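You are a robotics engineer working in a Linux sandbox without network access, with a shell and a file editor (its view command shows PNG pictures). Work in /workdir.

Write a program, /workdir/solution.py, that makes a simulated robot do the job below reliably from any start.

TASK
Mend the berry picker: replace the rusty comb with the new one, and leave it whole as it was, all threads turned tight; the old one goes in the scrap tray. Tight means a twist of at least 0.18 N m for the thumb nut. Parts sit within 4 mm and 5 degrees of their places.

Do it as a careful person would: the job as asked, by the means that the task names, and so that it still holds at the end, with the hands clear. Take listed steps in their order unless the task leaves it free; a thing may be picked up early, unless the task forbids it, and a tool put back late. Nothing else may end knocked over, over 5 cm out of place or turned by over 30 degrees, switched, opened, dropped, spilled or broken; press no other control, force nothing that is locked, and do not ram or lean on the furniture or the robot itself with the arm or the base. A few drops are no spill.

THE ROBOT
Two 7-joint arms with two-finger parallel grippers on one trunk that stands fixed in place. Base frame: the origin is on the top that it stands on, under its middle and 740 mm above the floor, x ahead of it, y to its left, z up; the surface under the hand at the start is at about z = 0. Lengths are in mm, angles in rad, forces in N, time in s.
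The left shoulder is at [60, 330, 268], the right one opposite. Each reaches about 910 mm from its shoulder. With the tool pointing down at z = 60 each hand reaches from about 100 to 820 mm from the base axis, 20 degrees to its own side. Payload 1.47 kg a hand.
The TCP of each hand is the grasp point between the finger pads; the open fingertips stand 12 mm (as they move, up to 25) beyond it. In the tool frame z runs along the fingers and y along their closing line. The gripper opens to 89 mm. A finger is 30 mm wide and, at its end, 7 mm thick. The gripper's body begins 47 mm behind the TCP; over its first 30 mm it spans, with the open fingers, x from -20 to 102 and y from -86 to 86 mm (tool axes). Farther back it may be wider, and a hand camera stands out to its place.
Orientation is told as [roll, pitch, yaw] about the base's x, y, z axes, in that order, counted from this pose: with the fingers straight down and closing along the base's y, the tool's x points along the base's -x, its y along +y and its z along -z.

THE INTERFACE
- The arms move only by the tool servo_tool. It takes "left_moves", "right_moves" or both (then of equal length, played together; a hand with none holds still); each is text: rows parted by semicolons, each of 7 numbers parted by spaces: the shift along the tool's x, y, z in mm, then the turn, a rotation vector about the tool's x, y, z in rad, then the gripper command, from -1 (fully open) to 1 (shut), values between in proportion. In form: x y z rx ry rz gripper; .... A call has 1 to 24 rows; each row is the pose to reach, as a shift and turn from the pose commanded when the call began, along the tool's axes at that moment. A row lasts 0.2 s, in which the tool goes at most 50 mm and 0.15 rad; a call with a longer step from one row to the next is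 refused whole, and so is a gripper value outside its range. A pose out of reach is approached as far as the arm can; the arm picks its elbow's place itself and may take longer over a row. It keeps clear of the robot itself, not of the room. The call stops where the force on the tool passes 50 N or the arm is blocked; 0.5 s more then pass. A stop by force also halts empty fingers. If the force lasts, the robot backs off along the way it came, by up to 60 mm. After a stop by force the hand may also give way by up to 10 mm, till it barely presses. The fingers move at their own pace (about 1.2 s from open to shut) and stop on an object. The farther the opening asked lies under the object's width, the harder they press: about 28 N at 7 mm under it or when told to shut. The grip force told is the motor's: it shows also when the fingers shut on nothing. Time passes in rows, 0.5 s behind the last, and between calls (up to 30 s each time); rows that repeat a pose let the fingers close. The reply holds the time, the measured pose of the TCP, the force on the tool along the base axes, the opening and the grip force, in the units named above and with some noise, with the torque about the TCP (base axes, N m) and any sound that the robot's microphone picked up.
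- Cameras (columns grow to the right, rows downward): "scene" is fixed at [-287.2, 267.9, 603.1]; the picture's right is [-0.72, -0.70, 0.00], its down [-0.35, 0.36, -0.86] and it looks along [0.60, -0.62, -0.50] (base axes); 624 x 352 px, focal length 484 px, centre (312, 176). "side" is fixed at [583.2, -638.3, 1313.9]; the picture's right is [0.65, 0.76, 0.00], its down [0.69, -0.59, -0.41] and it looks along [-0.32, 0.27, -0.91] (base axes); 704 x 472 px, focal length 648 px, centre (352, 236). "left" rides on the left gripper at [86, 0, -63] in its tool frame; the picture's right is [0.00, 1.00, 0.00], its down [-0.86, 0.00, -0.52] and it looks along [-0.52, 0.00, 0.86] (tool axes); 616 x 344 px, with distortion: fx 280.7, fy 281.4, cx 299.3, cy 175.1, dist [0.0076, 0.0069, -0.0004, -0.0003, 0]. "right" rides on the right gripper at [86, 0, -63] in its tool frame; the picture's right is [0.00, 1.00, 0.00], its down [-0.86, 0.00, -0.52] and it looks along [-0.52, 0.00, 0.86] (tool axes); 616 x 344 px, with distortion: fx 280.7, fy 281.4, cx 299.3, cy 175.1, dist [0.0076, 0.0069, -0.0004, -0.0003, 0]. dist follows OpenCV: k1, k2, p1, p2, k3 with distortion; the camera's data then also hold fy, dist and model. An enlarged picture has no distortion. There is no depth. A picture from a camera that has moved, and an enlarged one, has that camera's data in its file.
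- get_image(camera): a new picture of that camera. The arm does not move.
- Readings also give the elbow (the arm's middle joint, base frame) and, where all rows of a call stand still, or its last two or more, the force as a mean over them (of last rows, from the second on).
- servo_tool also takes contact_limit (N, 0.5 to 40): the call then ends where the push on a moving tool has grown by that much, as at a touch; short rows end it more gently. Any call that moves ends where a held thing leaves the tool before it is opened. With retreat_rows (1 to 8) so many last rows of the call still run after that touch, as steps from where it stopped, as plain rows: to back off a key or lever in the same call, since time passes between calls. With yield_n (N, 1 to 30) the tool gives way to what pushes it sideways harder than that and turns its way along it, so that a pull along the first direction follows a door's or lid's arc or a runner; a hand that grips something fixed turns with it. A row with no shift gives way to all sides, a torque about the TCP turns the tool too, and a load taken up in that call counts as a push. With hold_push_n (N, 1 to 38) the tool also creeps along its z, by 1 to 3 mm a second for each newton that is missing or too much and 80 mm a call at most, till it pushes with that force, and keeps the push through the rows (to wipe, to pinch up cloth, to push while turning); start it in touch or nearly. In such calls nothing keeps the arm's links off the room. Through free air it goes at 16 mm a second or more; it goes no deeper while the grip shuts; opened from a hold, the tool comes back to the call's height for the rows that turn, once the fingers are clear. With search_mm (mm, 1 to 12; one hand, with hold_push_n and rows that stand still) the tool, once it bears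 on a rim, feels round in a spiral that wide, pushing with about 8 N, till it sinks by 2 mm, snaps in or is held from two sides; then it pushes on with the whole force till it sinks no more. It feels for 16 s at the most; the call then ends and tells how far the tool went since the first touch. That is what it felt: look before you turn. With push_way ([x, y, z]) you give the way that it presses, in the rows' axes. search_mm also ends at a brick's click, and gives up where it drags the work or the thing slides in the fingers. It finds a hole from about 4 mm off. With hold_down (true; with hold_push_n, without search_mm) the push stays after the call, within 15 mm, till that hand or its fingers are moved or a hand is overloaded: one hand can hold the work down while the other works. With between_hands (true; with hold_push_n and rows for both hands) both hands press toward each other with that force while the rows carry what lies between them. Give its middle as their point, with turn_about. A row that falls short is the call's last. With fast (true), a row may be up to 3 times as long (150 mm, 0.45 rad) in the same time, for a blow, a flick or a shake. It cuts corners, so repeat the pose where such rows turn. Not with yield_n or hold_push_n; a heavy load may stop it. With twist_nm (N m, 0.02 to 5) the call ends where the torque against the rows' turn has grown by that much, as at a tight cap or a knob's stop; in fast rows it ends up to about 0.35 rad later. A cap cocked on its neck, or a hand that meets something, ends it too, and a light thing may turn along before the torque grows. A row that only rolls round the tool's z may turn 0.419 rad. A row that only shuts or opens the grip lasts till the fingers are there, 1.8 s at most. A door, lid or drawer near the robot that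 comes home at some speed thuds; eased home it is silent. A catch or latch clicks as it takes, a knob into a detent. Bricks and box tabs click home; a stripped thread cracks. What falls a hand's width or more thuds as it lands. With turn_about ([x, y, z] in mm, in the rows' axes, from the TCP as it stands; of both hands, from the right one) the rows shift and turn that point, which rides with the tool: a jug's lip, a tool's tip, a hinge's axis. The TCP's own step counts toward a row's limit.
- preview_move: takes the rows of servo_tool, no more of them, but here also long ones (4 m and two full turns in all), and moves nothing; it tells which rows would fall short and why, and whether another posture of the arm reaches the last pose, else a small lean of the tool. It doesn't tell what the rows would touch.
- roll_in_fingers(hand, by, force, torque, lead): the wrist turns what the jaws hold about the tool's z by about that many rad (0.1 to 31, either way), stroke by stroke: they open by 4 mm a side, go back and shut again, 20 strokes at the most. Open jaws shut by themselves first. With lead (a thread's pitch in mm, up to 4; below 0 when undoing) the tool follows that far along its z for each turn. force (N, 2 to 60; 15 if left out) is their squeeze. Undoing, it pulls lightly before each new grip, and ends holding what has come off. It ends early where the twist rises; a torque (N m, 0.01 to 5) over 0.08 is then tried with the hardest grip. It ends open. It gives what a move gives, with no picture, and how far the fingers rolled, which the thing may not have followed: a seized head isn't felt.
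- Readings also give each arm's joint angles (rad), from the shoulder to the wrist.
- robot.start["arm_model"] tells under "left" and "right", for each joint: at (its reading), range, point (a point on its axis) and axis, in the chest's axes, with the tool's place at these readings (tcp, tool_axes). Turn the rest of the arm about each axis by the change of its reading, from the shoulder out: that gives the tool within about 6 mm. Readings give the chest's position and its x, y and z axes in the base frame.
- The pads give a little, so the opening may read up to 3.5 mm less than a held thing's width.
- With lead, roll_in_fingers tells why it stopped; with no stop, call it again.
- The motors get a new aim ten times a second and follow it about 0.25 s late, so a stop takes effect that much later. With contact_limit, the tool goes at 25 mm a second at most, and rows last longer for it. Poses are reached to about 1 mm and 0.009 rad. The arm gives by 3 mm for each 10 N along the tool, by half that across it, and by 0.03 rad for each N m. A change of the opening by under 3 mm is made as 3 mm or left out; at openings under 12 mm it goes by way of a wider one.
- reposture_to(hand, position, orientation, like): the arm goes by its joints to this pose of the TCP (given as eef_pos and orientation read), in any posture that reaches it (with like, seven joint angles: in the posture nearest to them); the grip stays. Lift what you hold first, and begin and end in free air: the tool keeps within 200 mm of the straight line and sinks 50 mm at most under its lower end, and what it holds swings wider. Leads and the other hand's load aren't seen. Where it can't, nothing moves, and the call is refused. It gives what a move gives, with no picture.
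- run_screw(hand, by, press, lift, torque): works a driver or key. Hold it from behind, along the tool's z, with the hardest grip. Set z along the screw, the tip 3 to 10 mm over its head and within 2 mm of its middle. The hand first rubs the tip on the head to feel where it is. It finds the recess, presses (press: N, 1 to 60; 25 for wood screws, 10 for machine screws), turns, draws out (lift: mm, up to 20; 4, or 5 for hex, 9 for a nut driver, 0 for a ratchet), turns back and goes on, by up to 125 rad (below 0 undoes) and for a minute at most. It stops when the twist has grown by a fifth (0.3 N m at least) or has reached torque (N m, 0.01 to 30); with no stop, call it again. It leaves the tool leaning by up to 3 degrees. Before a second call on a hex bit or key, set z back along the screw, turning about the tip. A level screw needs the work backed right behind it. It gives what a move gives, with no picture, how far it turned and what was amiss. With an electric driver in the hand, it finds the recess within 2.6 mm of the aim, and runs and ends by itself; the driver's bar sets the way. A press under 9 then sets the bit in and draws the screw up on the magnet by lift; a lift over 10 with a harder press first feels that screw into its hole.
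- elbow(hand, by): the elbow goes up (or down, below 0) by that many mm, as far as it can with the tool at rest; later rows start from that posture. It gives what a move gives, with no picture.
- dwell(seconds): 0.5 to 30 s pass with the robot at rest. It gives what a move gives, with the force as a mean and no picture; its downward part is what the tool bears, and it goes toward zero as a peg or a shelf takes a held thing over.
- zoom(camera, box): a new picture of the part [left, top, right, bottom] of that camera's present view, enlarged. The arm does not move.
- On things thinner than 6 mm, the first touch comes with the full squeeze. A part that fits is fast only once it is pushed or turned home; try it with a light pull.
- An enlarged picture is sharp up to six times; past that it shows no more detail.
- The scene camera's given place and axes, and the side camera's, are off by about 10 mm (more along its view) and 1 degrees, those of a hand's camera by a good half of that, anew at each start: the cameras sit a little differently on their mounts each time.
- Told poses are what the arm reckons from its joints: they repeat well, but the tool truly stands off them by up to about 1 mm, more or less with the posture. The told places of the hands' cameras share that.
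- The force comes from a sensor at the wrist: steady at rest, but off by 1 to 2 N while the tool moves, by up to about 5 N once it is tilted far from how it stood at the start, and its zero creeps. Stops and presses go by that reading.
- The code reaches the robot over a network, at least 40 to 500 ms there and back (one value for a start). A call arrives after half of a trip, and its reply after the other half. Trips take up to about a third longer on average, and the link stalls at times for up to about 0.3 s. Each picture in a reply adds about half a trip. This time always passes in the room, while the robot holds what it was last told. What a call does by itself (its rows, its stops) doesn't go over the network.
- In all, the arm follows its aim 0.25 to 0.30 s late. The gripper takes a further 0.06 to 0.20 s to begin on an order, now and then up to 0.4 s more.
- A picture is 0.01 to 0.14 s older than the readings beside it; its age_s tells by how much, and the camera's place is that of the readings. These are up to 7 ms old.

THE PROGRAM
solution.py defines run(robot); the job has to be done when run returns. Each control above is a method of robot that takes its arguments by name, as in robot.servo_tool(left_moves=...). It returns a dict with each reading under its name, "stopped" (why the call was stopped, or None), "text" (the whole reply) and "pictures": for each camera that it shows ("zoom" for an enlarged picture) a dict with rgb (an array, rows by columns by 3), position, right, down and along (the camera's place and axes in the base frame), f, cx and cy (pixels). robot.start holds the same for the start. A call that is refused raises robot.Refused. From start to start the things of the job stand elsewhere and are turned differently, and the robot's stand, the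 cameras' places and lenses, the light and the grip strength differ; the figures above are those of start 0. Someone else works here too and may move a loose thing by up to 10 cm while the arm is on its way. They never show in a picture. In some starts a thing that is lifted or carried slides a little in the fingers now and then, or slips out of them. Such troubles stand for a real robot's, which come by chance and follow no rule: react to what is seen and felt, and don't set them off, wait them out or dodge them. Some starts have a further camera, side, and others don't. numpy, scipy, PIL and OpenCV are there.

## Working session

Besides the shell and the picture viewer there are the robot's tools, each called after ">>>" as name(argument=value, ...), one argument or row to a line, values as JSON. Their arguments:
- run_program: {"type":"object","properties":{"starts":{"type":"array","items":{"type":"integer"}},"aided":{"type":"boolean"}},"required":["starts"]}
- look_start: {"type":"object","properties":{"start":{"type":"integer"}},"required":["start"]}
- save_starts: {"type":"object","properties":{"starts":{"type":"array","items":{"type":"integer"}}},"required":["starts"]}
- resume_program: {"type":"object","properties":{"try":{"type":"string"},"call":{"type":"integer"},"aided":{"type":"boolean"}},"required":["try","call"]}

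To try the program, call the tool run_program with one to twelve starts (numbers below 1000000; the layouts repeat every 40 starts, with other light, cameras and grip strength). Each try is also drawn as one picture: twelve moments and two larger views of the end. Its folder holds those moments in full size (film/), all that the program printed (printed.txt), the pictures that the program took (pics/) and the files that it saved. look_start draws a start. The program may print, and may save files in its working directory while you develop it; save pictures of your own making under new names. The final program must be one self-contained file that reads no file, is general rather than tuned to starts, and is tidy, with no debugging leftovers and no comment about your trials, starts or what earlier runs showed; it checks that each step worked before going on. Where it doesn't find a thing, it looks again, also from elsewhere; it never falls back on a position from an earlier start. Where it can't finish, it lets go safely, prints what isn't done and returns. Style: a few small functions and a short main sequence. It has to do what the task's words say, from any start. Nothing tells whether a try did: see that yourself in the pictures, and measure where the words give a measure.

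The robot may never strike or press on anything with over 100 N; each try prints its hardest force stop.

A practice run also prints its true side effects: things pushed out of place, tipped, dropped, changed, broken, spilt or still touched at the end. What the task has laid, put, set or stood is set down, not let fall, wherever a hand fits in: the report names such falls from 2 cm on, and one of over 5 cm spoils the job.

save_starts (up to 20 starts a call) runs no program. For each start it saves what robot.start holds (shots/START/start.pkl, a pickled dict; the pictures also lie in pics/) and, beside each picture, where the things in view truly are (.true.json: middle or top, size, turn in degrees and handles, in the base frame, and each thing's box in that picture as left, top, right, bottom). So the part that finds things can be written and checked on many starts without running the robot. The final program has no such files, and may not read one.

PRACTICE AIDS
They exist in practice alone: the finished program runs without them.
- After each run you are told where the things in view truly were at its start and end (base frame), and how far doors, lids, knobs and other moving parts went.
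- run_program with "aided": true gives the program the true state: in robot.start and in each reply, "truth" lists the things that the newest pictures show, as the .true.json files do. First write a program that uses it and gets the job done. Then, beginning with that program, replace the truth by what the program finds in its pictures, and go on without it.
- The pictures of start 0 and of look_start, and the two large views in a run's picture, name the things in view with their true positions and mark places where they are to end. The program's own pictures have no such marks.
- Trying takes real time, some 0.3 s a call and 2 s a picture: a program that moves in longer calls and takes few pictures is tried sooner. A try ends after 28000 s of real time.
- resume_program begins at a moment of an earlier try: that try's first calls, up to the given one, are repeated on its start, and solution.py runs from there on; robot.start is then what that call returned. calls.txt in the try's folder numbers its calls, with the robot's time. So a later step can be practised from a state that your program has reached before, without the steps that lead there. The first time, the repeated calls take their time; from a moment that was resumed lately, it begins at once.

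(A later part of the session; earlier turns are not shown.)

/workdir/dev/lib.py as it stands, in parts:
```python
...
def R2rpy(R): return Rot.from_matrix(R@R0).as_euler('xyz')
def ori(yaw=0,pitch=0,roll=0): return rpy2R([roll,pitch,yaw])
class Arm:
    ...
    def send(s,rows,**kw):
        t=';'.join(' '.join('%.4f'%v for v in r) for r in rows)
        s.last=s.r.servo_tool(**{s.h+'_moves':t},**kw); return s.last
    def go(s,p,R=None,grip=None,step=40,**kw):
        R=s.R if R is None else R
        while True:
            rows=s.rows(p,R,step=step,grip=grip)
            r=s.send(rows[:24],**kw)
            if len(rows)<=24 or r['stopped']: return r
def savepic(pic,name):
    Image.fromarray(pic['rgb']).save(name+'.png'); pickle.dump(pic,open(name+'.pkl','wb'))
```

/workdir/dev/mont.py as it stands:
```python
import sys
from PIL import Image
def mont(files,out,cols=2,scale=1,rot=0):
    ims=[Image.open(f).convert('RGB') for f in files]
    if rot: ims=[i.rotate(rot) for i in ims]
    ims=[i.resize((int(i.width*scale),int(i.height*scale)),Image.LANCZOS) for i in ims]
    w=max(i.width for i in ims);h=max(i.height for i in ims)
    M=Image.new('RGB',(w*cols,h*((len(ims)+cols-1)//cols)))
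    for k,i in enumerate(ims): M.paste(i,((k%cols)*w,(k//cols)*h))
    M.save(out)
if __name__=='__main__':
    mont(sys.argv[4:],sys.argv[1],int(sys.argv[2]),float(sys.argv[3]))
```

View /tmp/a.png

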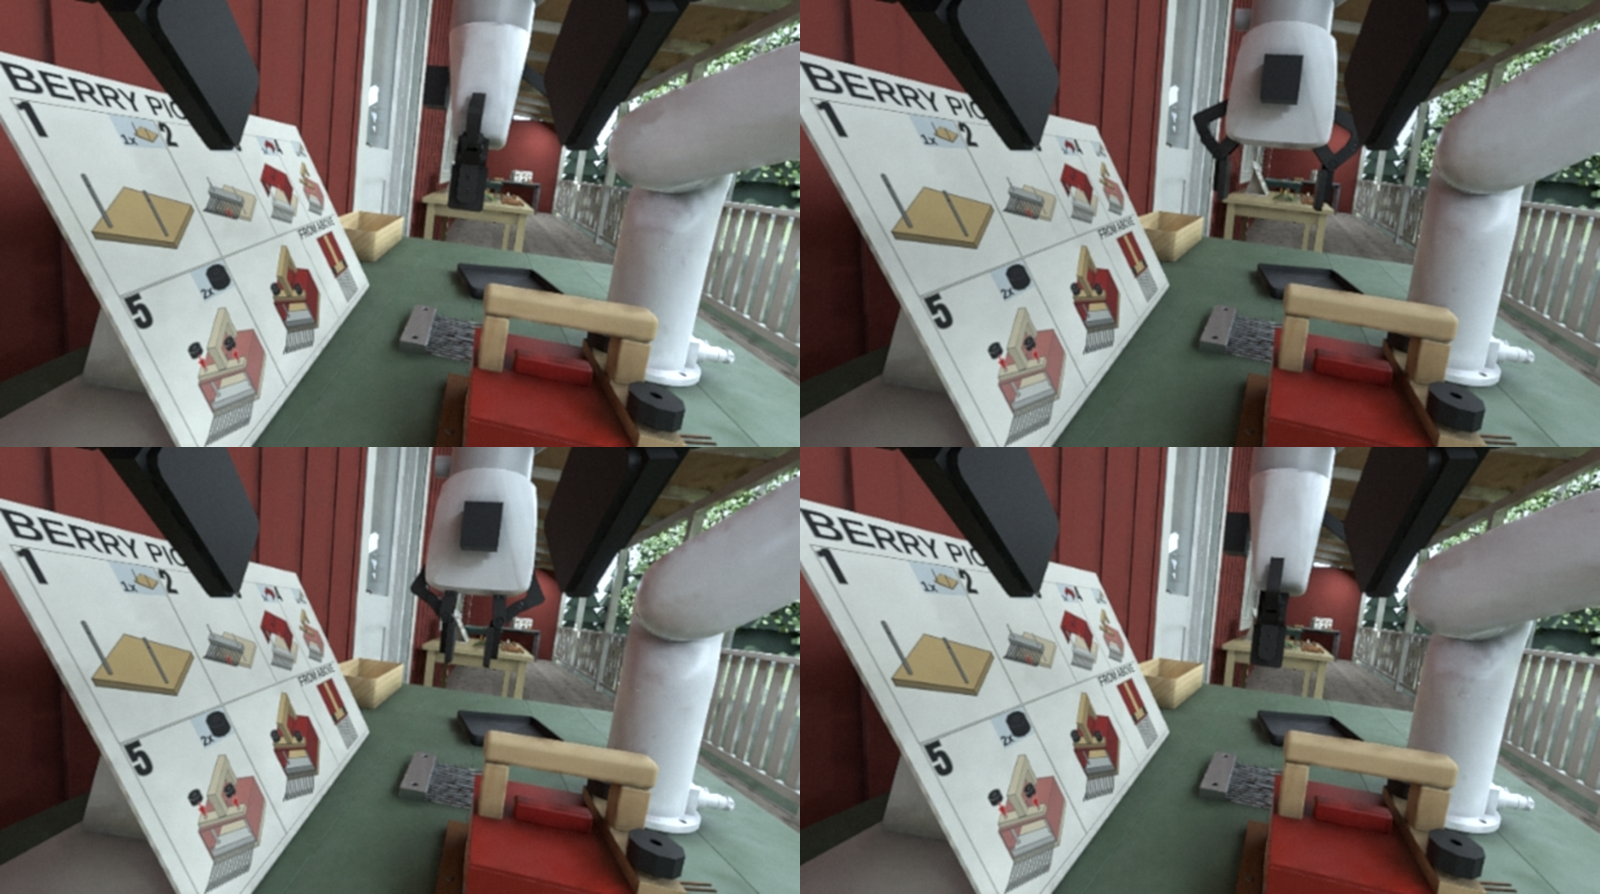

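```bash
cd /workdir; cat > dev/kin.py <<'E'
import numpy as np, pickle
from scipy.spatial.transform import Rotation as Rot
from scipy.optimize import least_squares
from lib import *
class Kin:
    def __init__(s,start,hand):
        m=start['arm_model'][hand]; s.at=np.array(m['at']); s.rng=np.array(m['range'])
        s.pt=np.array(m['point'])+start['chest position']; s.ax=np.array(m['axis']); s.ax/=np.linalg.norm(s.ax,axis=1)[:,None]
        s.tcp=np.array(m['tcp'])+start['chest position']; s.Rt=np.array(m['tool_axes']).T
    def fk(s,q):
        R=np.eye(3); t=np.zeros(3); pts=[]
        for p,a,d in zip(s.pt,s.ax,q-s.at):
            pts.append(R@p+t)
            Q=Rot.from_rotvec(a*d).as_matrix(); t=t+R@(p-Q@p); R=R@Q
        return R@s.tcp+t,R@s.Rt,np.array(pts)
    def ik(s,p,R,q0,w=(0,0,1,0,0,0,0)):
        def f(q):
            a,B,_=s.fk(q); return np.r_[a-p,200*Rot.from_matrix(B@R.T).as_rotvec(),np.array(w)*(q-q0)]
        r=least_squares(f,np.clip(q0,s.rng[:,0]+.01,s.rng[:,1]-.01),bounds=s.rng.T); return r.x,np.linalg.norm(r.fun[:6])
if __name__=='__main__':
    np.set_printoptions(precision=2,suppress=True,linewidth=150)
    st=pickle.load(open('/workdir/shots/0/start.pkl','rb'))
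    for h in('right','left'):
        K=Kin(st,h); a,B,P=K.fk(np.zeros(7)); print(h,a,B,P)
    K=Kin(st,'right')
    for p,y in [((170,-146,110),0),((170,-146,110),.8),((170,-146,110),1.57),((170,-100,42),1.57),((170,-100,42),-1.57),((217,-100,150),0),((217,-100,250),0),((215,-100,200),0),((250,-290,40),0),((150,-290,40),0),((95,-514,60),0),((220,296,110),0),((265,250,250),0),((330,-100,300),0)]:
        az=np.arctan2(p[1]+330,p[0]-60)
        q0=np.array([az,-0.3,0,2.2,0,1,(az-y+np.pi+np.pi)%(2*np.pi)-np.pi])
        q,e=K.ik(np.array(p),ori(y),q0,w=(0,0,5,0,0,0,0)); print(p,y,q,round(e,2),K.fk(q)[2][3])
E
cd dev; python3 kin.py
```

```text
right [ -41.02 -330.1  1150.38] [[-1.  0. -0.]
 [-0. -1. -0.]
 [-0. -0.  1.]] [[  60.   -329.9   268.1 ]
 [  60.   -329.9   268.1 ]
 [  59.96 -329.91  561.15]
 [ 112.5  -329.89  561.09]
 [  34.99 -329.97  903.58]
 [  34.99 -329.97  903.58]
 [ -41.05 -330.03 1000.58]]
left [ -40.96  330.22 1150.4 ] [[-1.  0.  0.]
 [-0. -1.  0.]
 [ 0.  0.  1.]] [[  60.    330.1   268.1 ]
 [  60.    330.1   268.1 ]
 [  59.92  330.12  561.16]
 [ 112.53  330.16  561.1 ]
 [  34.99  330.12  903.55]
 [  34.99  330.12  903.55]
 [ -40.96  330.17 1000.6 ]]
(170, -146, 110) 0 [ 1.03 -0.83  0.    3.06  0.    0.91 -2.11] 0.0 [ -32.43 -484.48  505.09]
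(170, -146, 110) 0.8 [ 1.03 -0.83  0.    3.06  0.    0.91 -2.91] 0.0 [ -32.45 -484.44  505.11]
(170, -146, 110) 1.57 [ 1.03 -0.83  0.    3.06  0.    0.91  2.6 ] 0.0 [ -32.43 -484.38  505.16]
(170, -100, 42) 1.57 [ 1.12 -0.31  0.    3.    0.    0.45  2.7 ] 0.0 [  42.48 -366.49  562.98]
(170, -100, 42) -1.57 [ 1.12 -0.31  0.    3.    0.    0.45 -0.45] 0.0 [  42.51 -366.47  562.99]
(217, -100, 150) 0 [ 0.97 -0.58  0.    2.8   0.    0.92 -2.17] 0.0 [  -6.33 -427.05  541.53]
(217, -100, 250) 0 [ 0.97 -0.7   0.    2.57  0.    1.26 -2.17] 0.0 [ -23.22 -451.78  526.6 ]
(215, -100, 200) 0 [ 0.98 -0.67  0.    2.7   0.    1.11 -2.16] 0.0 [ -18.11 -445.78  530.92]
(250, -290, 40) 0 [ 0.08 -0.56  0.21  3.16  0.21  0.58 -3.05] 8.36 [ -53.75 -328.34  543.17]
(150, -290, 40) 0 [ 0.01 -1.28  1.17  3.16  0.99  1.4  -3.05] 58.63 [-214.96 -283.07  372.07]
(95, -514, 60) 0 [-1.88 -0.95  0.82  3.16  0.83  0.94  1.25] 1.0 [ 163.05 -133.82  466.94]
(220, 296, 110) 0 [ 1.32  0.72 -0.    1.35 -0.    1.07 -1.82] 0.0 [ 117.55 -104.64  453.96]
(265, 250, 250) 0 [ 1.23  0.51 -0.    1.29 -0.    1.34 -1.91] 0.0 [ 122.58 -152.79  499.01]
(330, -100, 300) 0 [ 0.71 -0.42  0.    2.25  0.    1.32 -2.44] 0.0 [   4.81 -376.88  556.8 ]
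```

```bash
cd /workdir; cat >> dev/lib.py <<'E'
def short(r,h):
    skip=('left_','right_','chest')
    ex=[l for l in r['text'].split('\n') if not l.startswith(skip)]
    return f"{r[h+'_eef_pos']} {r[h+'_orientation']} F{r[h+'_force']} T{r[h+'_ft_torque']} w{r[h+'_width']} g{r[h+'_finger_force']} q{r[h+'_joint angles']} | "+' | '.join(ex)
def tr(r,name): return [(t['centre'],t['yaw'],t['tilt']) for t in r['truth'] if t['name']==name and 'centre' in t]
def W(w): return 1-w/44.4
def exact(A,p,R=None,grip=None):
    R=A.R if R is None else R
    A.go(p,R,grip=grip)
    for k in range(2):
        A.last=A.r.dwell(seconds=0.5)
        if np.linalg.norm(A.p-p)<0.3 and Rot.from_matrix(A.R.T@R).magnitude()<0.003: break
        A.go(p,R)
def look(A,name,pt=None,half=40):
    r=A.r.get_image(camera=A.h); P=r['pictures'][A.h]; savepic(P,name)
    if pt is not None:
        d=np.array(pt)-P['position']; z=d@P['along']; u=P['cx']+P['f']*(d@P['right'])/z; v=P['cy']+P['f']*(d@P['down'])/z; s=half*P['f']/z
        r=A.r.zoom(camera=A.h,box=[int(max(0,u-s)),int(max(0,v-s*.56)),int(min(615,u+s)),int(min(343,v+s*.56))]); savepic(r['pictures']['zoom'],'z'+name)
    return r
E
cat dev/lib.py > solution.py; cat >> solution.py <<'E'
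def run(robot):
    L=Arm(robot,'left'); Rr=Arm(robot,'right')
    r=L.go([300,-30,300],ori(0)); print(short(r,'left'))
    r=L.go([170,-54,200],ori(-1.57),grip=W(42)); print(short(r,'left'))
    exact(L,[170,-54,150],ori(-1.5708)); print(short(L.last,'left'))
    look(L,'a',[170,-54,101])
    r=L.go([170,-54,111],step=5,contact_limit=5); print(short(r,'left'))
    r=look(L,'b',[170,-54,101]); print(tr(r,'thumb nut'))
    for k in range(5):
        r=L.last=robot.roll_in_fingers(hand='left',by=[-1.5,-3,-12,-31,-31][k],force=15,torque=0.6,lead=-1.0); print(short(r,'left'))
        r=look(L,'c%d'%k); print(tr(r,'thumb nut'),tr(r,'picker sole'))
        if r['left_finger_force']>5: break
    r=L.go(L.p+[0,0,30],grip=1,step=5); print(short(r,'left'))
    r=look(L,'d',L.p-[0,0,15]); print(tr(r,'thumb nut'),tr(r,'picker sole'))
E
```

```text
(no output)
```

>>> run_program(
  starts=[0],
  aided=true,
)

```text
start 0: the program crashed; ended at 35 s after 14 calls; force stops 0; side effects: bp handle is still touched; picture: runs/006_start0/film.png
truly, at the start (base frame, mm): new comb middle [307.0, -287.0, 7.0], turned -89.0 degrees; picker hood middle [215.0, -100.0, 51.0], turned -90.0 degrees; picker handle middle [217.0, -100.0, 106.0], turned -90.0 degrees; thumb nut middle [170.0, -54.0, 92.0], turned -90.0 degrees; thumb nut middle [170.0, -146.0, 92.0], turned -90.0 degrees; rusty comb middle [128.0, -100.0, 19.0], turned -90.0 degrees; scrap tray top [222.0, -539.0, 4.0], turned -76.0 degrees; picker leaflet middle [541.0, -199.0, 133.0], turned -86.0 degrees; berry punnet middle [570.0, 200.0, 35.0], turned -90.0 degrees; scrap tray middle [222.0, -539.0, 11.0], turned -76.0 degrees; picker sole middle [215.0, -100.0, 49.0], turned -90.0 degrees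; berry punnet middle [570.0, -700.0, 35.0], turned -90.0 degrees
truly, at the end (base frame, mm): new comb middle [307.0, -287.0, 7.0], turned -89.0 degrees; picker hood middle [216.0, -102.0, 52.0], turned -90.0 degrees; picker handle middle [218.0, -103.0, 107.0], turned -90.0 degrees; thumb nut middle [171.0, -57.0, 95.0], turned 22.0 degrees; thumb nut middle [171.0, -149.0, 93.0], turned -90.0 degrees; rusty comb middle [129.0, -102.0, 20.0], turned -90.0 degrees; scrap tray top [222.0, -539.0, 4.0], turned -76.0 degrees; picker sole middle [216.0, -102.0, 50.0], turned -90.0 degrees; scrap tray middle [222.0, -539.0, 11.0], turned -76.0 degrees; picker leaflet middle [541.0, -199.0, 133.0], turned -86.0 degrees; berry punnet middle [570.0, -700.0, 35.0], turned -90.0 degrees
[299.9, -29.8, 300.1] [0.0, 0.0, 0.002] F[0.1, 0.2, 0.1] T[-0.03, 0.02, 0.0] w88.7 g0.1 q[0.463, -0.18, 0.478, 2.004, 0.084, 1.299, -2.229] | time_s: 2.1 | left joints allow a turn about the tool's z of: [0.873, -5.934]
[170.6, -53.6, 200.1] [0.0, 0.003, -1.574] F[0.2, 0.2, 0.3] T[-0.03, 0.03, 0.0] w41.9 g0.0 q[2.473, -0.454, -1.08, 2.318, -0.45, 1.098, -3.06] | time_s: 5.4 | left joints allow a turn about the tool's z of: [0.524, -6.283]
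[169.8, -53.6, 150.2] [0.007, 0.0, -1.573] F[-0.3, 0.0, -0.1] T[-0.01, -0.05, 0.0] w41.9 g0.1 q[2.566, -0.387, -1.227, 2.402, -0.468, 0.932, -3.058] | time_s: 11.6 | left joints allow a turn about the tool's z of: [0.349, -6.283]
[170.4, -54.4, 111.1] [0.007, 0.002, -1.573] F[0.0, 0.2, 0.0] T[-0.03, 0.0, 0.0] w41.9 g0.0 q[2.742, -0.323, -1.442, 2.442, -0.464, 0.799, -3.07] | time_s: 15.2 | left joints allow a turn about the tool's z of: [0.349, -6.283]
[([170.0, -54.0, 92.0], -90.0, 0), ([170.0, -146.0, 92.0], -90.0, 0)]
[168.2, -52.4, 117.5] [-0.012, -0.014, -0.053] F[-0.5, 4.7, 3.0] T[-0.22, -0.02, -0.03] w42.5 g0.0 q[2.105, -0.11, -0.806, 2.478, -0.134, 0.728, -1.792] | time_s: 34.5 | fingers rolled: -1.501 | strokes: 3
[([171.0, -57.0, 95.0], 22.0, 1), ([171.0, -149.0, 93.0], -90.0, 1)] [([216.0, -102.0, 50.0], -90.0, 1)]
Traceback (most recent call last):
  File "solution.py", line 61, in run
    if r['left_finger_force']>5: break
       ~^^^^^^^^^^^^^^^^^^^^^
KeyError: 'left_finger_force'
```

```bash
cd /workdir/runs/006_start0; python3 ../../dev/mont.py /tmp/a.png 2 1.2 a.png za.png b.png zb.png c0.png film/11*.png; cat calls.txt | tail -5
```

```text
10 15.2 s servo_tool
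11 15.6 s get_image
12 16.2 s zoom
13 34.5 s roll_in_fingers
14 34.9 s get_image
```

View /tmp/a.png

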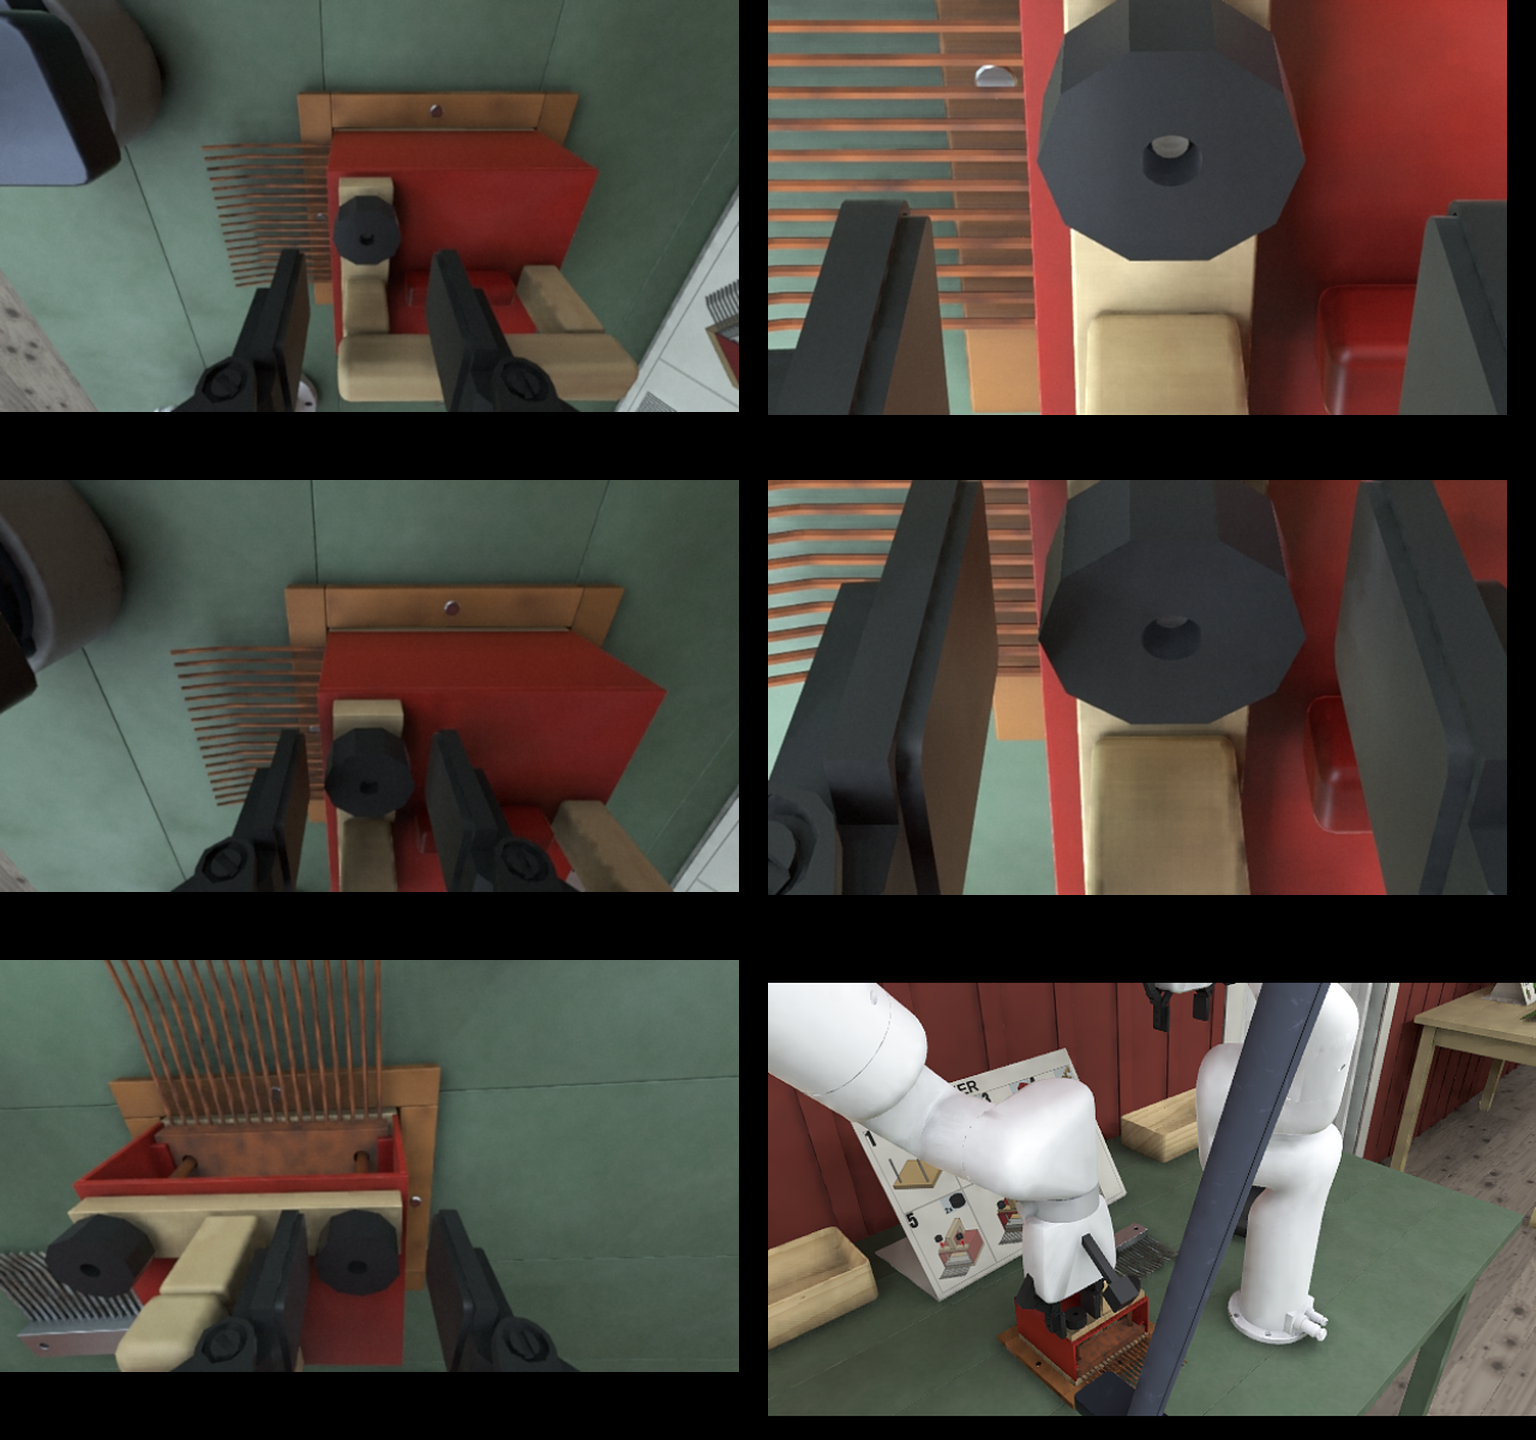

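```bash
cd /workdir; sed -n '/^class Kin/,/^if __name__/p' dev/kin.py | sed '$d' > /tmp/kin_part.py; (echo "from scipy.optimize import least_squares"; cat /tmp/kin_part.py) >> dev/lib.py
cat >> dev/lib.py <<'E'
def wrap(a): return (a+np.pi)%(2*np.pi)-np.pi
def repost(A,p,yaw,pitch=0):
    K=Kin(A.r.start,A.h); sg=1 if A.h=='right' else -1
    az=np.arctan2(p[1]-K.pt[0][1],p[0]-K.pt[0][0])
    q0=np.array([sg*az,-0.3,0,2.2,0,1,wrap(az-yaw+np.pi)*K.ax[6][2]*-1])
    R=ori(yaw,pitch)
    q,e=K.ik(np.array(p),R,q0,w=(0,0,5,0,0,0,0))
    print('ik',q.round(2),e)
    A.last=A.r.reposture_to(hand=A.h,position=[float(v) for v in p],orientation=[float(v) for v in R2rpy(R)],like=[float(v) for v in q]); return A.last
E
cat dev/lib.py > solution.py; cat >> solution.py <<'E'
def run(robot):
    L=Arm(robot,'left'); Rr=Arm(robot,'right')
    r=L.go([300,0,350]); print(short(r,'left'))
    r=repost(L,[250,0,330],1.57); print(short(r,'left'))
    r=L.go([170,-54,200],ori(1.57),grip=W(38)); print(short(r,'left'))
    exact(L,[170,-54,130],ori(1.5708-0.628)); print(short(L.last,'left'))
    exact(L,[170,-54,112],ori(1.5708-0.628)); print(short(L.last,'left'))
    r=look(L,'b'); print(tr(r,'thumb nut'))
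    o=W(37)
    for k in range(14):
        r=L.send([[0,0,0,0,0,0,1]]); print('shut',short(r,'left'))
        r=L.send([[0,0,-0.1*j,0,0,-0.314*j,1] for j in (1,2,3,4)]); print('turn',short(r,'left'))
        r=L.send([[0,0,0,0,0,0,o]]+[[0,0,0,0,0,0.314*j,o] for j in (1,2,3,4)]); print('back',short(r,'left'))
        r=robot.get_image(camera='side'); print(tr(r,'thumb nut'),tr(r,'picker sole'))
E
```

```text
(no output)
```

>>> run_program(
  starts=[0],
  aided=true,
)

```text
start 0: the program ran to its end; ended at 109 s after 70 calls; force stops 0; side effects: none; picture: runs/007_start0/film.png
truly, at the start (base frame, mm): new comb middle [307.0, -287.0, 7.0], turned -89.0 degrees; picker hood middle [215.0, -100.0, 51.0], turned -90.0 degrees; picker handle middle [217.0, -100.0, 106.0], turned -90.0 degrees; thumb nut middle [170.0, -54.0, 92.0], turned -90.0 degrees; thumb nut middle [170.0, -146.0, 92.0], turned -90.0 degrees; rusty comb middle [128.0, -100.0, 19.0], turned -90.0 degrees; scrap tray top [222.0, -539.0, 4.0], turned -76.0 degrees; picker leaflet middle [541.0, -199.0, 133.0], turned -86.0 degrees; berry punnet middle [570.0, 200.0, 35.0], turned -90.0 degrees; scrap tray middle [222.0, -539.0, 11.0], turned -76.0 degrees; picker sole middle [215.0, -100.0, 49.0], turned -90.0 degrees; berry punnet middle [570.0, -700.0, 35.0], turned -90.0 degrees
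truly, at the end (base frame, mm): new comb middle [307.0, -287.0, 7.0], turned -89.0 degrees; picker hood middle [215.0, -100.0, 51.0], turned -90.0 degrees; picker handle middle [217.0, -100.0, 106.0], turned -90.0 degrees; thumb nut middle [169.0, -54.0, 95.0], turned -165.0 degrees; thumb nut middle [170.0, -146.0, 92.0], turned -90.0 degrees; rusty comb middle [128.0, -100.0, 19.0], turned -90.0 degrees; scrap tray top [222.0, -539.0, 4.0], turned -76.0 degrees; picker sole middle [215.0, -100.0, 49.0], turned -90.0 degrees; scrap tray middle [222.0, -539.0, 11.0], turned -76.0 degrees; picker leaflet middle [541.0, -199.0, 133.0], turned -86.0 degrees; berry punnet middle [570.0, -700.0, 35.0], turned -90.0 degrees
0, 0), ([170.0, -146.0, 92.0], -90.0, 0)] [([215.0, -100.0, 49.0], -90.0, 0)]
shut [169.4, -54.2, 116.5] [0.005, 0.002, 0.941] F[-0.4, 0.4, -0.1] T[0.0, -0.01, -0.01] w28.1 g28.4 q[0.833, -0.065, 0.459, 2.457, 0.049, 0.745, -0.946] | time_s: 92.6 | left joints allow a turn about the tool's z of: [2.094, -4.014]
turn [169.9, -54.1, 116.7] [0.003, 0.002, 2.197] F[-0.1, 0.0, -0.2] T[-0.02, -0.03, 0.02] w28.1 g27.4 q[0.771, -0.072, 0.52, 2.463, 0.056, 0.74, 0.305] | time_s: 94.3 | left joints allow a turn about the tool's z of: [3.316, -2.793]
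back [169.3, -54.2, 117.1] [0.004, 0.003, 0.937] F[-0.1, 0.1, -0.5] T[-0.02, -0.03, -0.01] w36.7 g0.0 q[0.82, -0.066, 0.471, 2.457, 0.052, 0.747, -0.951] | time_s: 96.3 | left joints allow a turn about the tool's z of: [2.094, -4.014]
[([169.0, -54.0, 95.0], 51.0, 0), ([170.0, -146.0, 92.0], -90.0, 0)] [([215.0, -100.0, 49.0], -90.0, 0)]
shut [169.2, -54.2, 117.3] [0.006, 0.004, 0.941] F[-0.5, 0.6, 0.1] T[0.01, 0.0, 0.0] w28.8 g27.8 q[0.82, -0.068, 0.471, 2.457, 0.052, 0.747, -0.948] | time_s: 98.5 | left joints allow a turn about the tool's z of: [2.094, -4.014]
turn [169.8, -54.1, 117.5] [0.004, 0.002, 2.197] F[0.3, 0.1, -0.2] T[-0.01, -0.05, 0.01] w28.8 g27.9 q[0.757, -0.073, 0.534, 2.463, 0.059, 0.74, 0.304] | time_s: 100.2 | left joints allow a turn about the tool's z of: [3.316, -2.793]
back [169.6, -54.0, 117.2] [0.004, 0.004, 0.937] F[0.0, -0.5, -0.4] T[0.05, -0.02, 0.0] w36.7 g0.0 q[0.808, -0.068, 0.482, 2.459, 0.054, 0.745, -0.956] | time_s: 102.2 | left joints allow a turn about the tool's z of: [2.094, -4.014]
[([169.0, -54.0, 95.0], 123.0, 0), ([170.0, -146.0, 92.0], -90.0, 0)] [([215.0, -100.0, 49.0], -90.0, 0)]
shut [169.6, -54.1, 117.2] [0.005, 0.003, 0.941] F[-0.4, 0.4, -0.2] T[0.03, -0.01, 0.01] w26.8 g27.8 q[0.808, -0.068, 0.483, 2.457, 0.054, 0.747, -0.953] | time_s: 104.4 | left joints allow a turn about the tool's z of: [2.094, -4.014]
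turn [170.1, -53.9, 117.4] [0.004, 0.003, 2.195] F[-0.3, 0.3, -0.1] T[-0.01, 0.01, -0.01] w26.8 g27.6 q[0.745, -0.075, 0.546, 2.463, 0.063, 0.74, 0.298] | time_s: 106.0 | left joints allow a turn about the tool's z of: [3.316, -2.793]
back [169.8, -54.2, 117.8] [0.004, 0.005, 0.937] F[0.1, 0.1, -0.3] T[-0.03, 0.02, 0.0] w37.3 g0.1 q[0.798, -0.07, 0.492, 2.457, 0.058, 0.747, -0.956] | time_s: 108.3 | left joints allow a turn about the tool's z of: [2.094, -4.014]
[([169.0, -54.0, 95.0], -165.0, 0), ([170.0, -146.0, 92.0], -90.0, 0)] [([215.0, -100.0, 49.0], -90.0, 0)]
```

```bash
cd /workdir/runs/007_start0; head -16 printed.txt | cut -c1-230; grep '^\[(' printed.txt | cut -c1-40; grep ^shut printed.txt | awk '{print $14,$15}' | tr '\n' ' '
```

```text
[300.3, 0.0, 350.0] [0.0, 0.0, 0.002] F[0.1, 0.3, 0.1] T[-0.04, 0.01, 0.0] w88.7 g0.1 q[0.431, -0.265, 0.436, 1.939, 0.112, 1.445, -2.3] | time_s: 2.1 | left joints allow a turn about the tool's z of: [0.698, -6.109]
ik [ 1.05 -0.33 -0.    2.08  0.    1.39 -0.52] 3.726719938385312e-12
[250.5, -0.1, 330.0] [-0.004, 0.002, 1.569] F[-0.1, 0.0, -0.1] T[0.02, -0.03, 0.01] w88.7 g0.0 q[1.066, -0.335, -0.016, 2.087, -0.007, 1.386, -0.518] | time_s: 5.2
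[168.6, -54.3, 200.6] [0.002, -0.005, 1.569] F[0.1, -0.2, 0.4] T[0.0, 0.01, 0.0] w38.3 g0.1 q[1.134, -0.201, 0.154, 2.334, 0.035, 1.012, -0.305] | time_s: 7.1 | left joints allow a turn about the tool's z of: [2.793, -3.491]
[170.5, -54.3, 129.7] [0.0, 0.0, 0.942] F[0.0, -0.1, -0.1] T[0.01, 0.0, 0.01] w38.0 g0.1 q[1.166, -0.087, 0.124, 2.445, 0.016, 0.784, -0.92] | time_s: 13.7 | left joints allow a turn about the tool's z of: [2.094, -4.014]
[169.8, -54.3, 112.2] [-0.002, 0.002, 0.943] F[-0.1, 0.0, -0.1] T[0.01, -0.01, -0.01] w38.0 g0.0 q[1.164, -0.051, 0.129, 2.466, 0.01, 0.724, -0.915] | time_s: 19.7 | left joints allow a turn about the tool's z of: [2.094, -3.84]
[([170.0, -54.0, 92.0], -90.0, 0), ([170.0, -146.0, 92.0], -90.0, 0)]
shut [169.8, -54.3, 112.2] [-0.002, 0.002, 0.943] F[-0.1, 0.0, 0.0] T[0.0, -0.01, -0.01] w28.4 g28.1 q[1.164, -0.051, 0.129, 2.466, 0.01, 0.724, -0.915] | time_s: 21.9 | left joints allow a turn about the tool's z of: [2.094, -3.8
turn [169.9, -53.9, 112.4] [-0.002, 0.0, 2.194] F[0.4, -0.4, 0.1] T[0.1, -0.18, -0.01] w28.4 g27.7 q[1.1, -0.051, 0.192, 2.464, 0.014, 0.728, 0.335] | time_s: 23.8 | left joints allow a turn about the tool's z of: [3.316, -2.618]
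back [169.9, -54.1, 112.6] [0.0, 0.002, 0.934] F[0.0, 0.4, -0.3] T[-0.06, -0.01, 0.0] w37.6 g0.0 q[1.112, -0.052, 0.18, 2.464, 0.014, 0.728, -0.929] | time_s: 26.0 | left joints allow a turn about the tool's z of: [2.094, -3.84]
[([169.0, -54.0, 93.0], -18.0, 0), ([170.0, -146.0, 92.0], -90.0, 0)] [([215.0, -99.0, 49.0], -90.0, 0)]
shut [169.6, -53.7, 112.6] [0.0, 0.002, 0.937] F[0.1, 0.0, -0.2] T[0.01, 0.02, -0.01] w27.5 g27.9 q[1.112, -0.052, 0.18, 2.464, 0.016, 0.728, -0.925] | time_s: 28.2 | left joints allow a turn about the tool's z of: [2.094, -3.84]
turn [169.8, -54.0, 112.8] [-0.002, 0.0, 2.194] F[1.3, 2.0, 0.7] T[-0.03, -0.04, 0.03] w27.5 g28.2 q[1.049, -0.052, 0.244, 2.463, 0.017, 0.73, 0.332] | time_s: 29.9 | left joints allow a turn about the tool's z of: [3.316, -2.618]
back [169.9, -54.1, 112.6] [0.0, 0.002, 0.939] F[0.0, 0.4, -0.3] T[-0.07, -0.01, 0.0] w37.6 g0.1 q[1.065, -0.052, 0.227, 2.464, 0.019, 0.728, -0.925] | time_s: 32.3 | left joints allow a turn about the tool's z of: [2.094, -4.014]
[([169.0, -54.0, 93.0], 54.0, 0), ([170.0, -146.0, 92.0], -90.0, 0)] [([215.0, -100.0, 49.0], -90.0, 0)]
shut [169.7, -54.0, 112.7] [0.0, 0.002, 0.939] F[-0.5, 0.5, 0.2] T[0.02, 0.01, 0.0] w28.8 g28.1 q[1.065, -0.052, 0.227, 2.464, 0.021, 0.73, -0.925] | time_s: 34.3 | left joints allow a turn about the tool's z of: [2.094, -4.014]
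[([170.0, -54.0, 92.0], -90.0, 0), ([170
[([169.0, -54.0, 93.0], -18.0, 0), ([170
[([169.0, -54.0, 93.0], 54.0, 0), ([170.
[([169.0, -54.0, 93.0], 126.0, 0), ([170
[([169.0, -54.0, 93.0], -165.0, 0), ([17
[([169.0, -54.0, 93.0], -93.0, 0), ([170
[([169.0, -54.0, 94.0], -21.0, 0), ([170
[([169.0, -54.0, 94.0], 51.0, 0), ([170.
[([169.0, -54.0, 94.0], 123.0, 0), ([170
[([169.0, -54.0, 94.0], -165.0, 0), ([17
[([169.0, -54.0, 94.0], -93.0, 0), ([170
[([169.0, -54.0, 95.0], -21.0, 0), ([170
[([169.0, -54.0, 95.0], 51.0, 0), ([170.
[([169.0, -54.0, 95.0], 123.0, 0), ([170
[([169.0, -54.0, 95.0], -165.0, 0), ([17
w28.4 g28.1 w27.5 g27.9 w28.8 g28.1 w27.5 g27.9 w28.8 g28.0 w28.4 g28.1 w28.1 g28.1 w28.8 g27.5 w27.2 g27.8 w28.8 g28.0 w28.4 g28.3 w28.1 g28.4 w28.8 g27.8 w26.8 g27.8 
```

```bash
cd /workdir; cat dev/lib.py > solution.py; cat >> solution.py <<'E'
import time
def run(robot):
    L=Arm(robot,'left')
    L.last=robot.dwell(seconds=0.5); L.grip=W(37)
    o=W(37); z=115.
    for k in range(13):
        t=time.time()
        exact(L,[169.5,-54,z],ori(1.5708-0.628),grip=o)
        rows=[]
        for s in range(5):
            zz=-0.2*s
            st=[[0,0,zz,0,0,0,1]]+[[0,0,zz-0.2*j/3,0,0,-0.4188*j,1] for j in (1,2,3)]+[[0,0,zz-0.2,0,0,-1.2564,o]]+[[0,0,zz-0.2,0,0,-0.4188*j,o] for j in (2,1,0)]
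            rows+=st
            if s==2: 
                L.send(rows); rows=[]
        rows=[[r[0],r[1],r[2]+0.6]+r[3:] for r in rows]
        L.send(rows); z+=1
        r=L.send([[0,0,0,0,0,0,1]]*3); f0=np.array(r['left_force']); z0=L.p[2]
        r=L.send([[0,0,-1,0,0,0,1]]+[[0,0,-2.5,0,0,0,1]]*4); f1=np.array(r['left_force']); z1=L.p[2]
        q=robot.get_image(camera='side')
        L.send([[0,0,1,0,0,0,1]]+[[0,0,2.5,0,0,0,1]]*2+[[0,0,2.5,0,0,0,o]])
        q2=robot.get_image(camera='side')
        print(k,f0,f1,z0,z1,tr(q,'thumb nut')[0],tr(q,'picker sole'),tr(q2,'thumb nut')[0],round(time.time()-t,1))
        if k in(5,8,10,12): look(L,'n%d'%k,L.p-[0,0,15])
E
```

```text
(no output)
```

>>> resume_program(
  try="runs/007_start0",
  call=70,
  aided=true,
)

```text
start 0: the program ran to its end; ended at 482 s after 165 calls; force stops 0; side effects: none; picture: runs/008_start0/film.png
truly, at the start (base frame, mm): new comb middle [307.0, -287.0, 7.0], turned -89.0 degrees; picker hood middle [215.0, -100.0, 51.0], turned -90.0 degrees; picker handle middle [217.0, -100.0, 106.0], turned -90.0 degrees; thumb nut middle [170.0, -54.0, 92.0], turned -90.0 degrees; thumb nut middle [170.0, -146.0, 92.0], turned -90.0 degrees; rusty comb middle [128.0, -100.0, 19.0], turned -90.0 degrees; scrap tray top [222.0, -539.0, 4.0], turned -76.0 degrees; picker leaflet middle [541.0, -199.0, 133.0], turned -86.0 degrees; berry punnet middle [570.0, 200.0, 35.0], turned -90.0 degrees; scrap tray middle [222.0, -539.0, 11.0], turned -76.0 degrees; picker sole middle [215.0, -100.0, 49.0], turned -90.0 degrees; berry punnet middle [570.0, -700.0, 35.0], turned -90.0 degrees
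truly, at the end (base frame, mm): new comb middle [307.0, -287.0, 7.0], turned -89.0 degrees; picker hood middle [215.0, -100.0, 51.0], turned -89.0 degrees; picker handle middle [217.0, -100.0, 106.0], turned -89.0 degrees; thumb nut middle [169.0, -54.0, 98.0], turned 15.0 degrees; thumb nut middle [170.0, -146.0, 92.0], turned -89.0 degrees; rusty comb middle [128.0, -101.0, 19.0], turned -89.0 degrees; scrap tray top [222.0, -539.0, 4.0], turned -76.0 degrees; picker sole middle [215.0, -100.0, 49.0], turned -89.0 degrees; scrap tray middle [222.0, -539.0, 11.0], turned -76.0 degrees; picker leaflet middle [541.0, -199.0, 133.0], turned -86.0 degrees; berry punnet middle [570.0, -700.0, 35.0], turned -90.0 degrees
0 [-0.3  0.  -0.4] [ 0.1 -0.4 -5.5] 115.8 116.1 ([169.0, -54.0, 97.0], -177.0, 0) [([214.0, -99.0, 49.0], -90.0, 0)] ([169.0, -54.0, 96.0], -177.0, 0) 37.6
1 [ 0.  -0.1 -0.3] [ 0.2 -1.1 -6.5] 117.3 118.3 ([169.0, -54.0, 98.0], 152.0, 0) [([214.0, -99.0, 49.0], -90.0, 0)] ([169.0, -54.0, 97.0], 152.0, 0) 36.2
2 [ 0.   0.1 -0.3] [-0.4  0.1 -4.8] 118.4 119.1 ([169.0, -54.0, 99.0], 141.0, 0) [([215.0, -100.0, 49.0], -90.0, 0)] ([169.0, -54.0, 98.0], 141.0, 0) 39.7
3 [ 0.   0.1 -0.3] [ 0.   0.  -0.8] 118.8 121.8 ([169.0, -54.0, 101.0], 132.0, 0) [([215.0, -100.0, 49.0], -90.0, 0)] ([169.0, -54.0, 98.0], 132.0, 0) 43.6
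4 [ 0.   0.1 -0.6] [ 0.  -0.1 -0.9] 119.6 122.4 ([169.0, -54.0, 101.0], 110.0, 0) [([215.0, -100.0, 49.0], -90.0, 0)] ([170.0, -54.0, 98.0], 110.0, 0) 36.8
5 [-0.1 -0.2 -0.3] [ 0.  -0.1 -1. ] 120.9 123.5 ([169.0, -54.0, 101.0], 80.0, 0) [([215.0, -100.0, 49.0], -89.0, 0)] ([169.0, -54.0, 98.0], 79.0, 0) 37.7
6 [ 0.  -0.2 -0.4] [-0.2  0.1 -0.6] 122.2 124.0 ([169.0, -54.0, 100.0], 76.0, 0) [([215.0, -100.0, 49.0], -89.0, 0)] ([170.0, -55.0, 98.0], 76.0, 0) 42.1
7 [-0.1 -0.2 -0.4] [-0.1 -0.1 -0.7] 123.4 125.4 ([169.0, -54.0, 100.0], 61.0, 0) [([215.0, -100.0, 49.0], -89.0, 0)] ([169.0, -54.0, 98.0], 61.0, 0) 33.1
8 [-0.2 -0.1 -0.2] [-0.1  0.1 -0.9] 123.9 127.3 ([169.0, -54.0, 102.0], 57.0, 0) [([215.0, -100.0, 49.0], -89.0, 0)] ([169.0, -54.0, 98.0], 57.0, 0) 38.1
9 [-0.3  0.3 -0.5] [-0.1  0.1 -0.8] 124.6 126.7 ([169.0, -54.0, 100.0], 46.0, 0) [([215.0, -100.0, 49.0], -89.0, 0)] ([169.0, -54.0, 98.0], 46.0, 0) 39.8
10 [-0.1  0.3 -0.6] [-0.1  0.4 -0.7] 125.3 127.3 ([169.0, -54.0, 100.0], 39.0, 0) [([215.0, -100.0, 49.0], -89.0, 0)] ([169.0, -54.0, 98.0], 38.0, 0) 42.4
11 [-0.1  0.2 -0.3] [-0.4  0.4 -1. ] 127.5 129.3 ([169.0, -54.0, 100.0], 30.0, 0) [([215.0, -100.0, 49.0], -89.0, 0)] ([169.0, -55.0, 98.0], 30.0, 0) 37.7
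12 [-0.2  0.4 -0.3] [-0.3  0.3 -0.6] 127.2 130.2 ([169.0, -54.0, 101.0], 15.0, 0) [([215.0, -100.0, 49.0], -89.0, 0)] ([169.0, -54.0, 98.0], 15.0, 0) 41.9
```

```bash
cd /workdir; cat >> dev/lib.py <<'E'
def strokes(A,n,sign,o=W(36)):
    rows=[]
    for s in range(n):
        z=sign*0.2*s
        rows+=[[0,0,z,0,0,0,1]]+[[0,0,z+sign*0.2*j/3,0,0,sign*0.4188*j,1] for j in (1,2,3)]+[[0,0,z+sign*0.2,0,0,sign*1.2564,o]]+[[0,0,z+sign*0.2,0,0,sign*0.4188*j,o] for j in (2,1,0)]
    A.grip=o
    return A.send(rows)
def shut(A): A.grip=1; return A.send([[0,0,0,0,0,0,1]]*2)
def opn(A,w): A.grip=W(w); return A.send([[0,0,0,0,0,0,A.grip]]*2)
def down(A,z,lim=3,step=2):
    p=A.p; p[2]=z; return A.go(p,step=step,contact_limit=lim)
def up(A,z,step=20):
    p=A.p; p[2]=z; return A.go(p,step=step)
E
cat dev/lib.py > solution.py; cat >> solution.py <<'E'
import time
def run(robot):
    L=Arm(robot,'left'); Rr=Arm(robot,'right')
    L.last=robot.dwell(seconds=0.5); L.grip=W(37)
    P=lambda s:print(s,short(L.last,'left')[:260])
    exact(L,[169.5,-54,117],ori(1.5708)); shut(L); P('shut')
    up(L,150,5); r=look(L,'nut_inhand',L.p-[0,0,16],30); print(tr(r,'thumb nut'))
    up(L,200); L.go([350,0,200]); up(L,45); down(L,20); P('set'); opn(L,45); up(L,120)
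    r=look(L,'nut_table',[350,0,17],30); print(tr(r,'thumb nut'))
    up(L,200); L.go([180,-54,170],ori(0,0.3)); L.last=robot.dwell(seconds=0.5); look(L,'stud1',[170,-54,90],25)
    L.go([170,-146,170],ori(1.5708-0.628),grip=W(38)); exact(L,[170,-146,112]); t=time.time()
    for k in range(11): strokes(L,3,-1)
    P('undone'); print(time.time()-t)
    exact(L,[169.5,-146,117],ori(1.5708)); shut(L); P('shut')
    up(L,150,5); P('lifted')
    up(L,200); L.go([400,0,200]); up(L,45); down(L,20); P('set'); opn(L,45); up(L,220)
    exact(L,[217,-100,200],ori(0)); r=look(L,'handle_on',[170,-100,84],75); print(tr(r,'picker handle'),tr(r,'thumb nut'))
    exact(L,[210,-100,146],ori(0)); shut(L); P('handle'); r=look(L,'handle_grip',[170,-100,84],75)
    up(L,180,5); P('up'); up(L,230); L.last=robot.dwell(seconds=0.5); r=look(L,'handle_inhand',[170,-100,168],75); print(tr(r,'picker handle'))
    L.go([400,130,230]); up(L,90); down(L,60); P('set'); opn(L,60); up(L,170); L.last=robot.dwell(seconds=0.5)
    r=look(L,'handle_table',[360,130,10],75); print(tr(r,'picker handle'))
    up(L,220); exact(L,[215,-100,170],ori(0),grip=W(45)); r=look(L,'hood_on',[170,-100,74],75); print(tr(r,'picker hood'))
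    exact(L,[215,-100,101],ori(0)); shut(L); P('hood'); r=look(L,'hood_grip',[170,-100,74],75)
    up(L,135,5); P('up'); up(L,220); L.last=robot.dwell(seconds=0.5); r=look(L,'hood_inhand',[170,-100,193],75); print(tr(r,'picker hood'))
    L.go([240,90,220]); up(L,105); down(L,80); P('set'); opn(L,60); up(L,190); L.last=robot.dwell(seconds=0.5)
    r=look(L,'hood_table',[195,90,62],75); print(tr(r,'picker hood'))
    up(L,220); exact(L,[215,-100,170],ori(0)); r=look(L,'comb_on',[170,-100,60],75); print(tr(r,'rusty comb'),tr(r,'picker sole'))
    exact(L,[170,-100,170],ori(1.5708)); r=look(L,'comb_on2',[170,-100,60],75)
    exact(L,[300,-100,110],ori(0,0.8)); r=look(L,'comb_on3',[170,-100,50],100)
    up(L,220)
E
```

```text
(no output)
```

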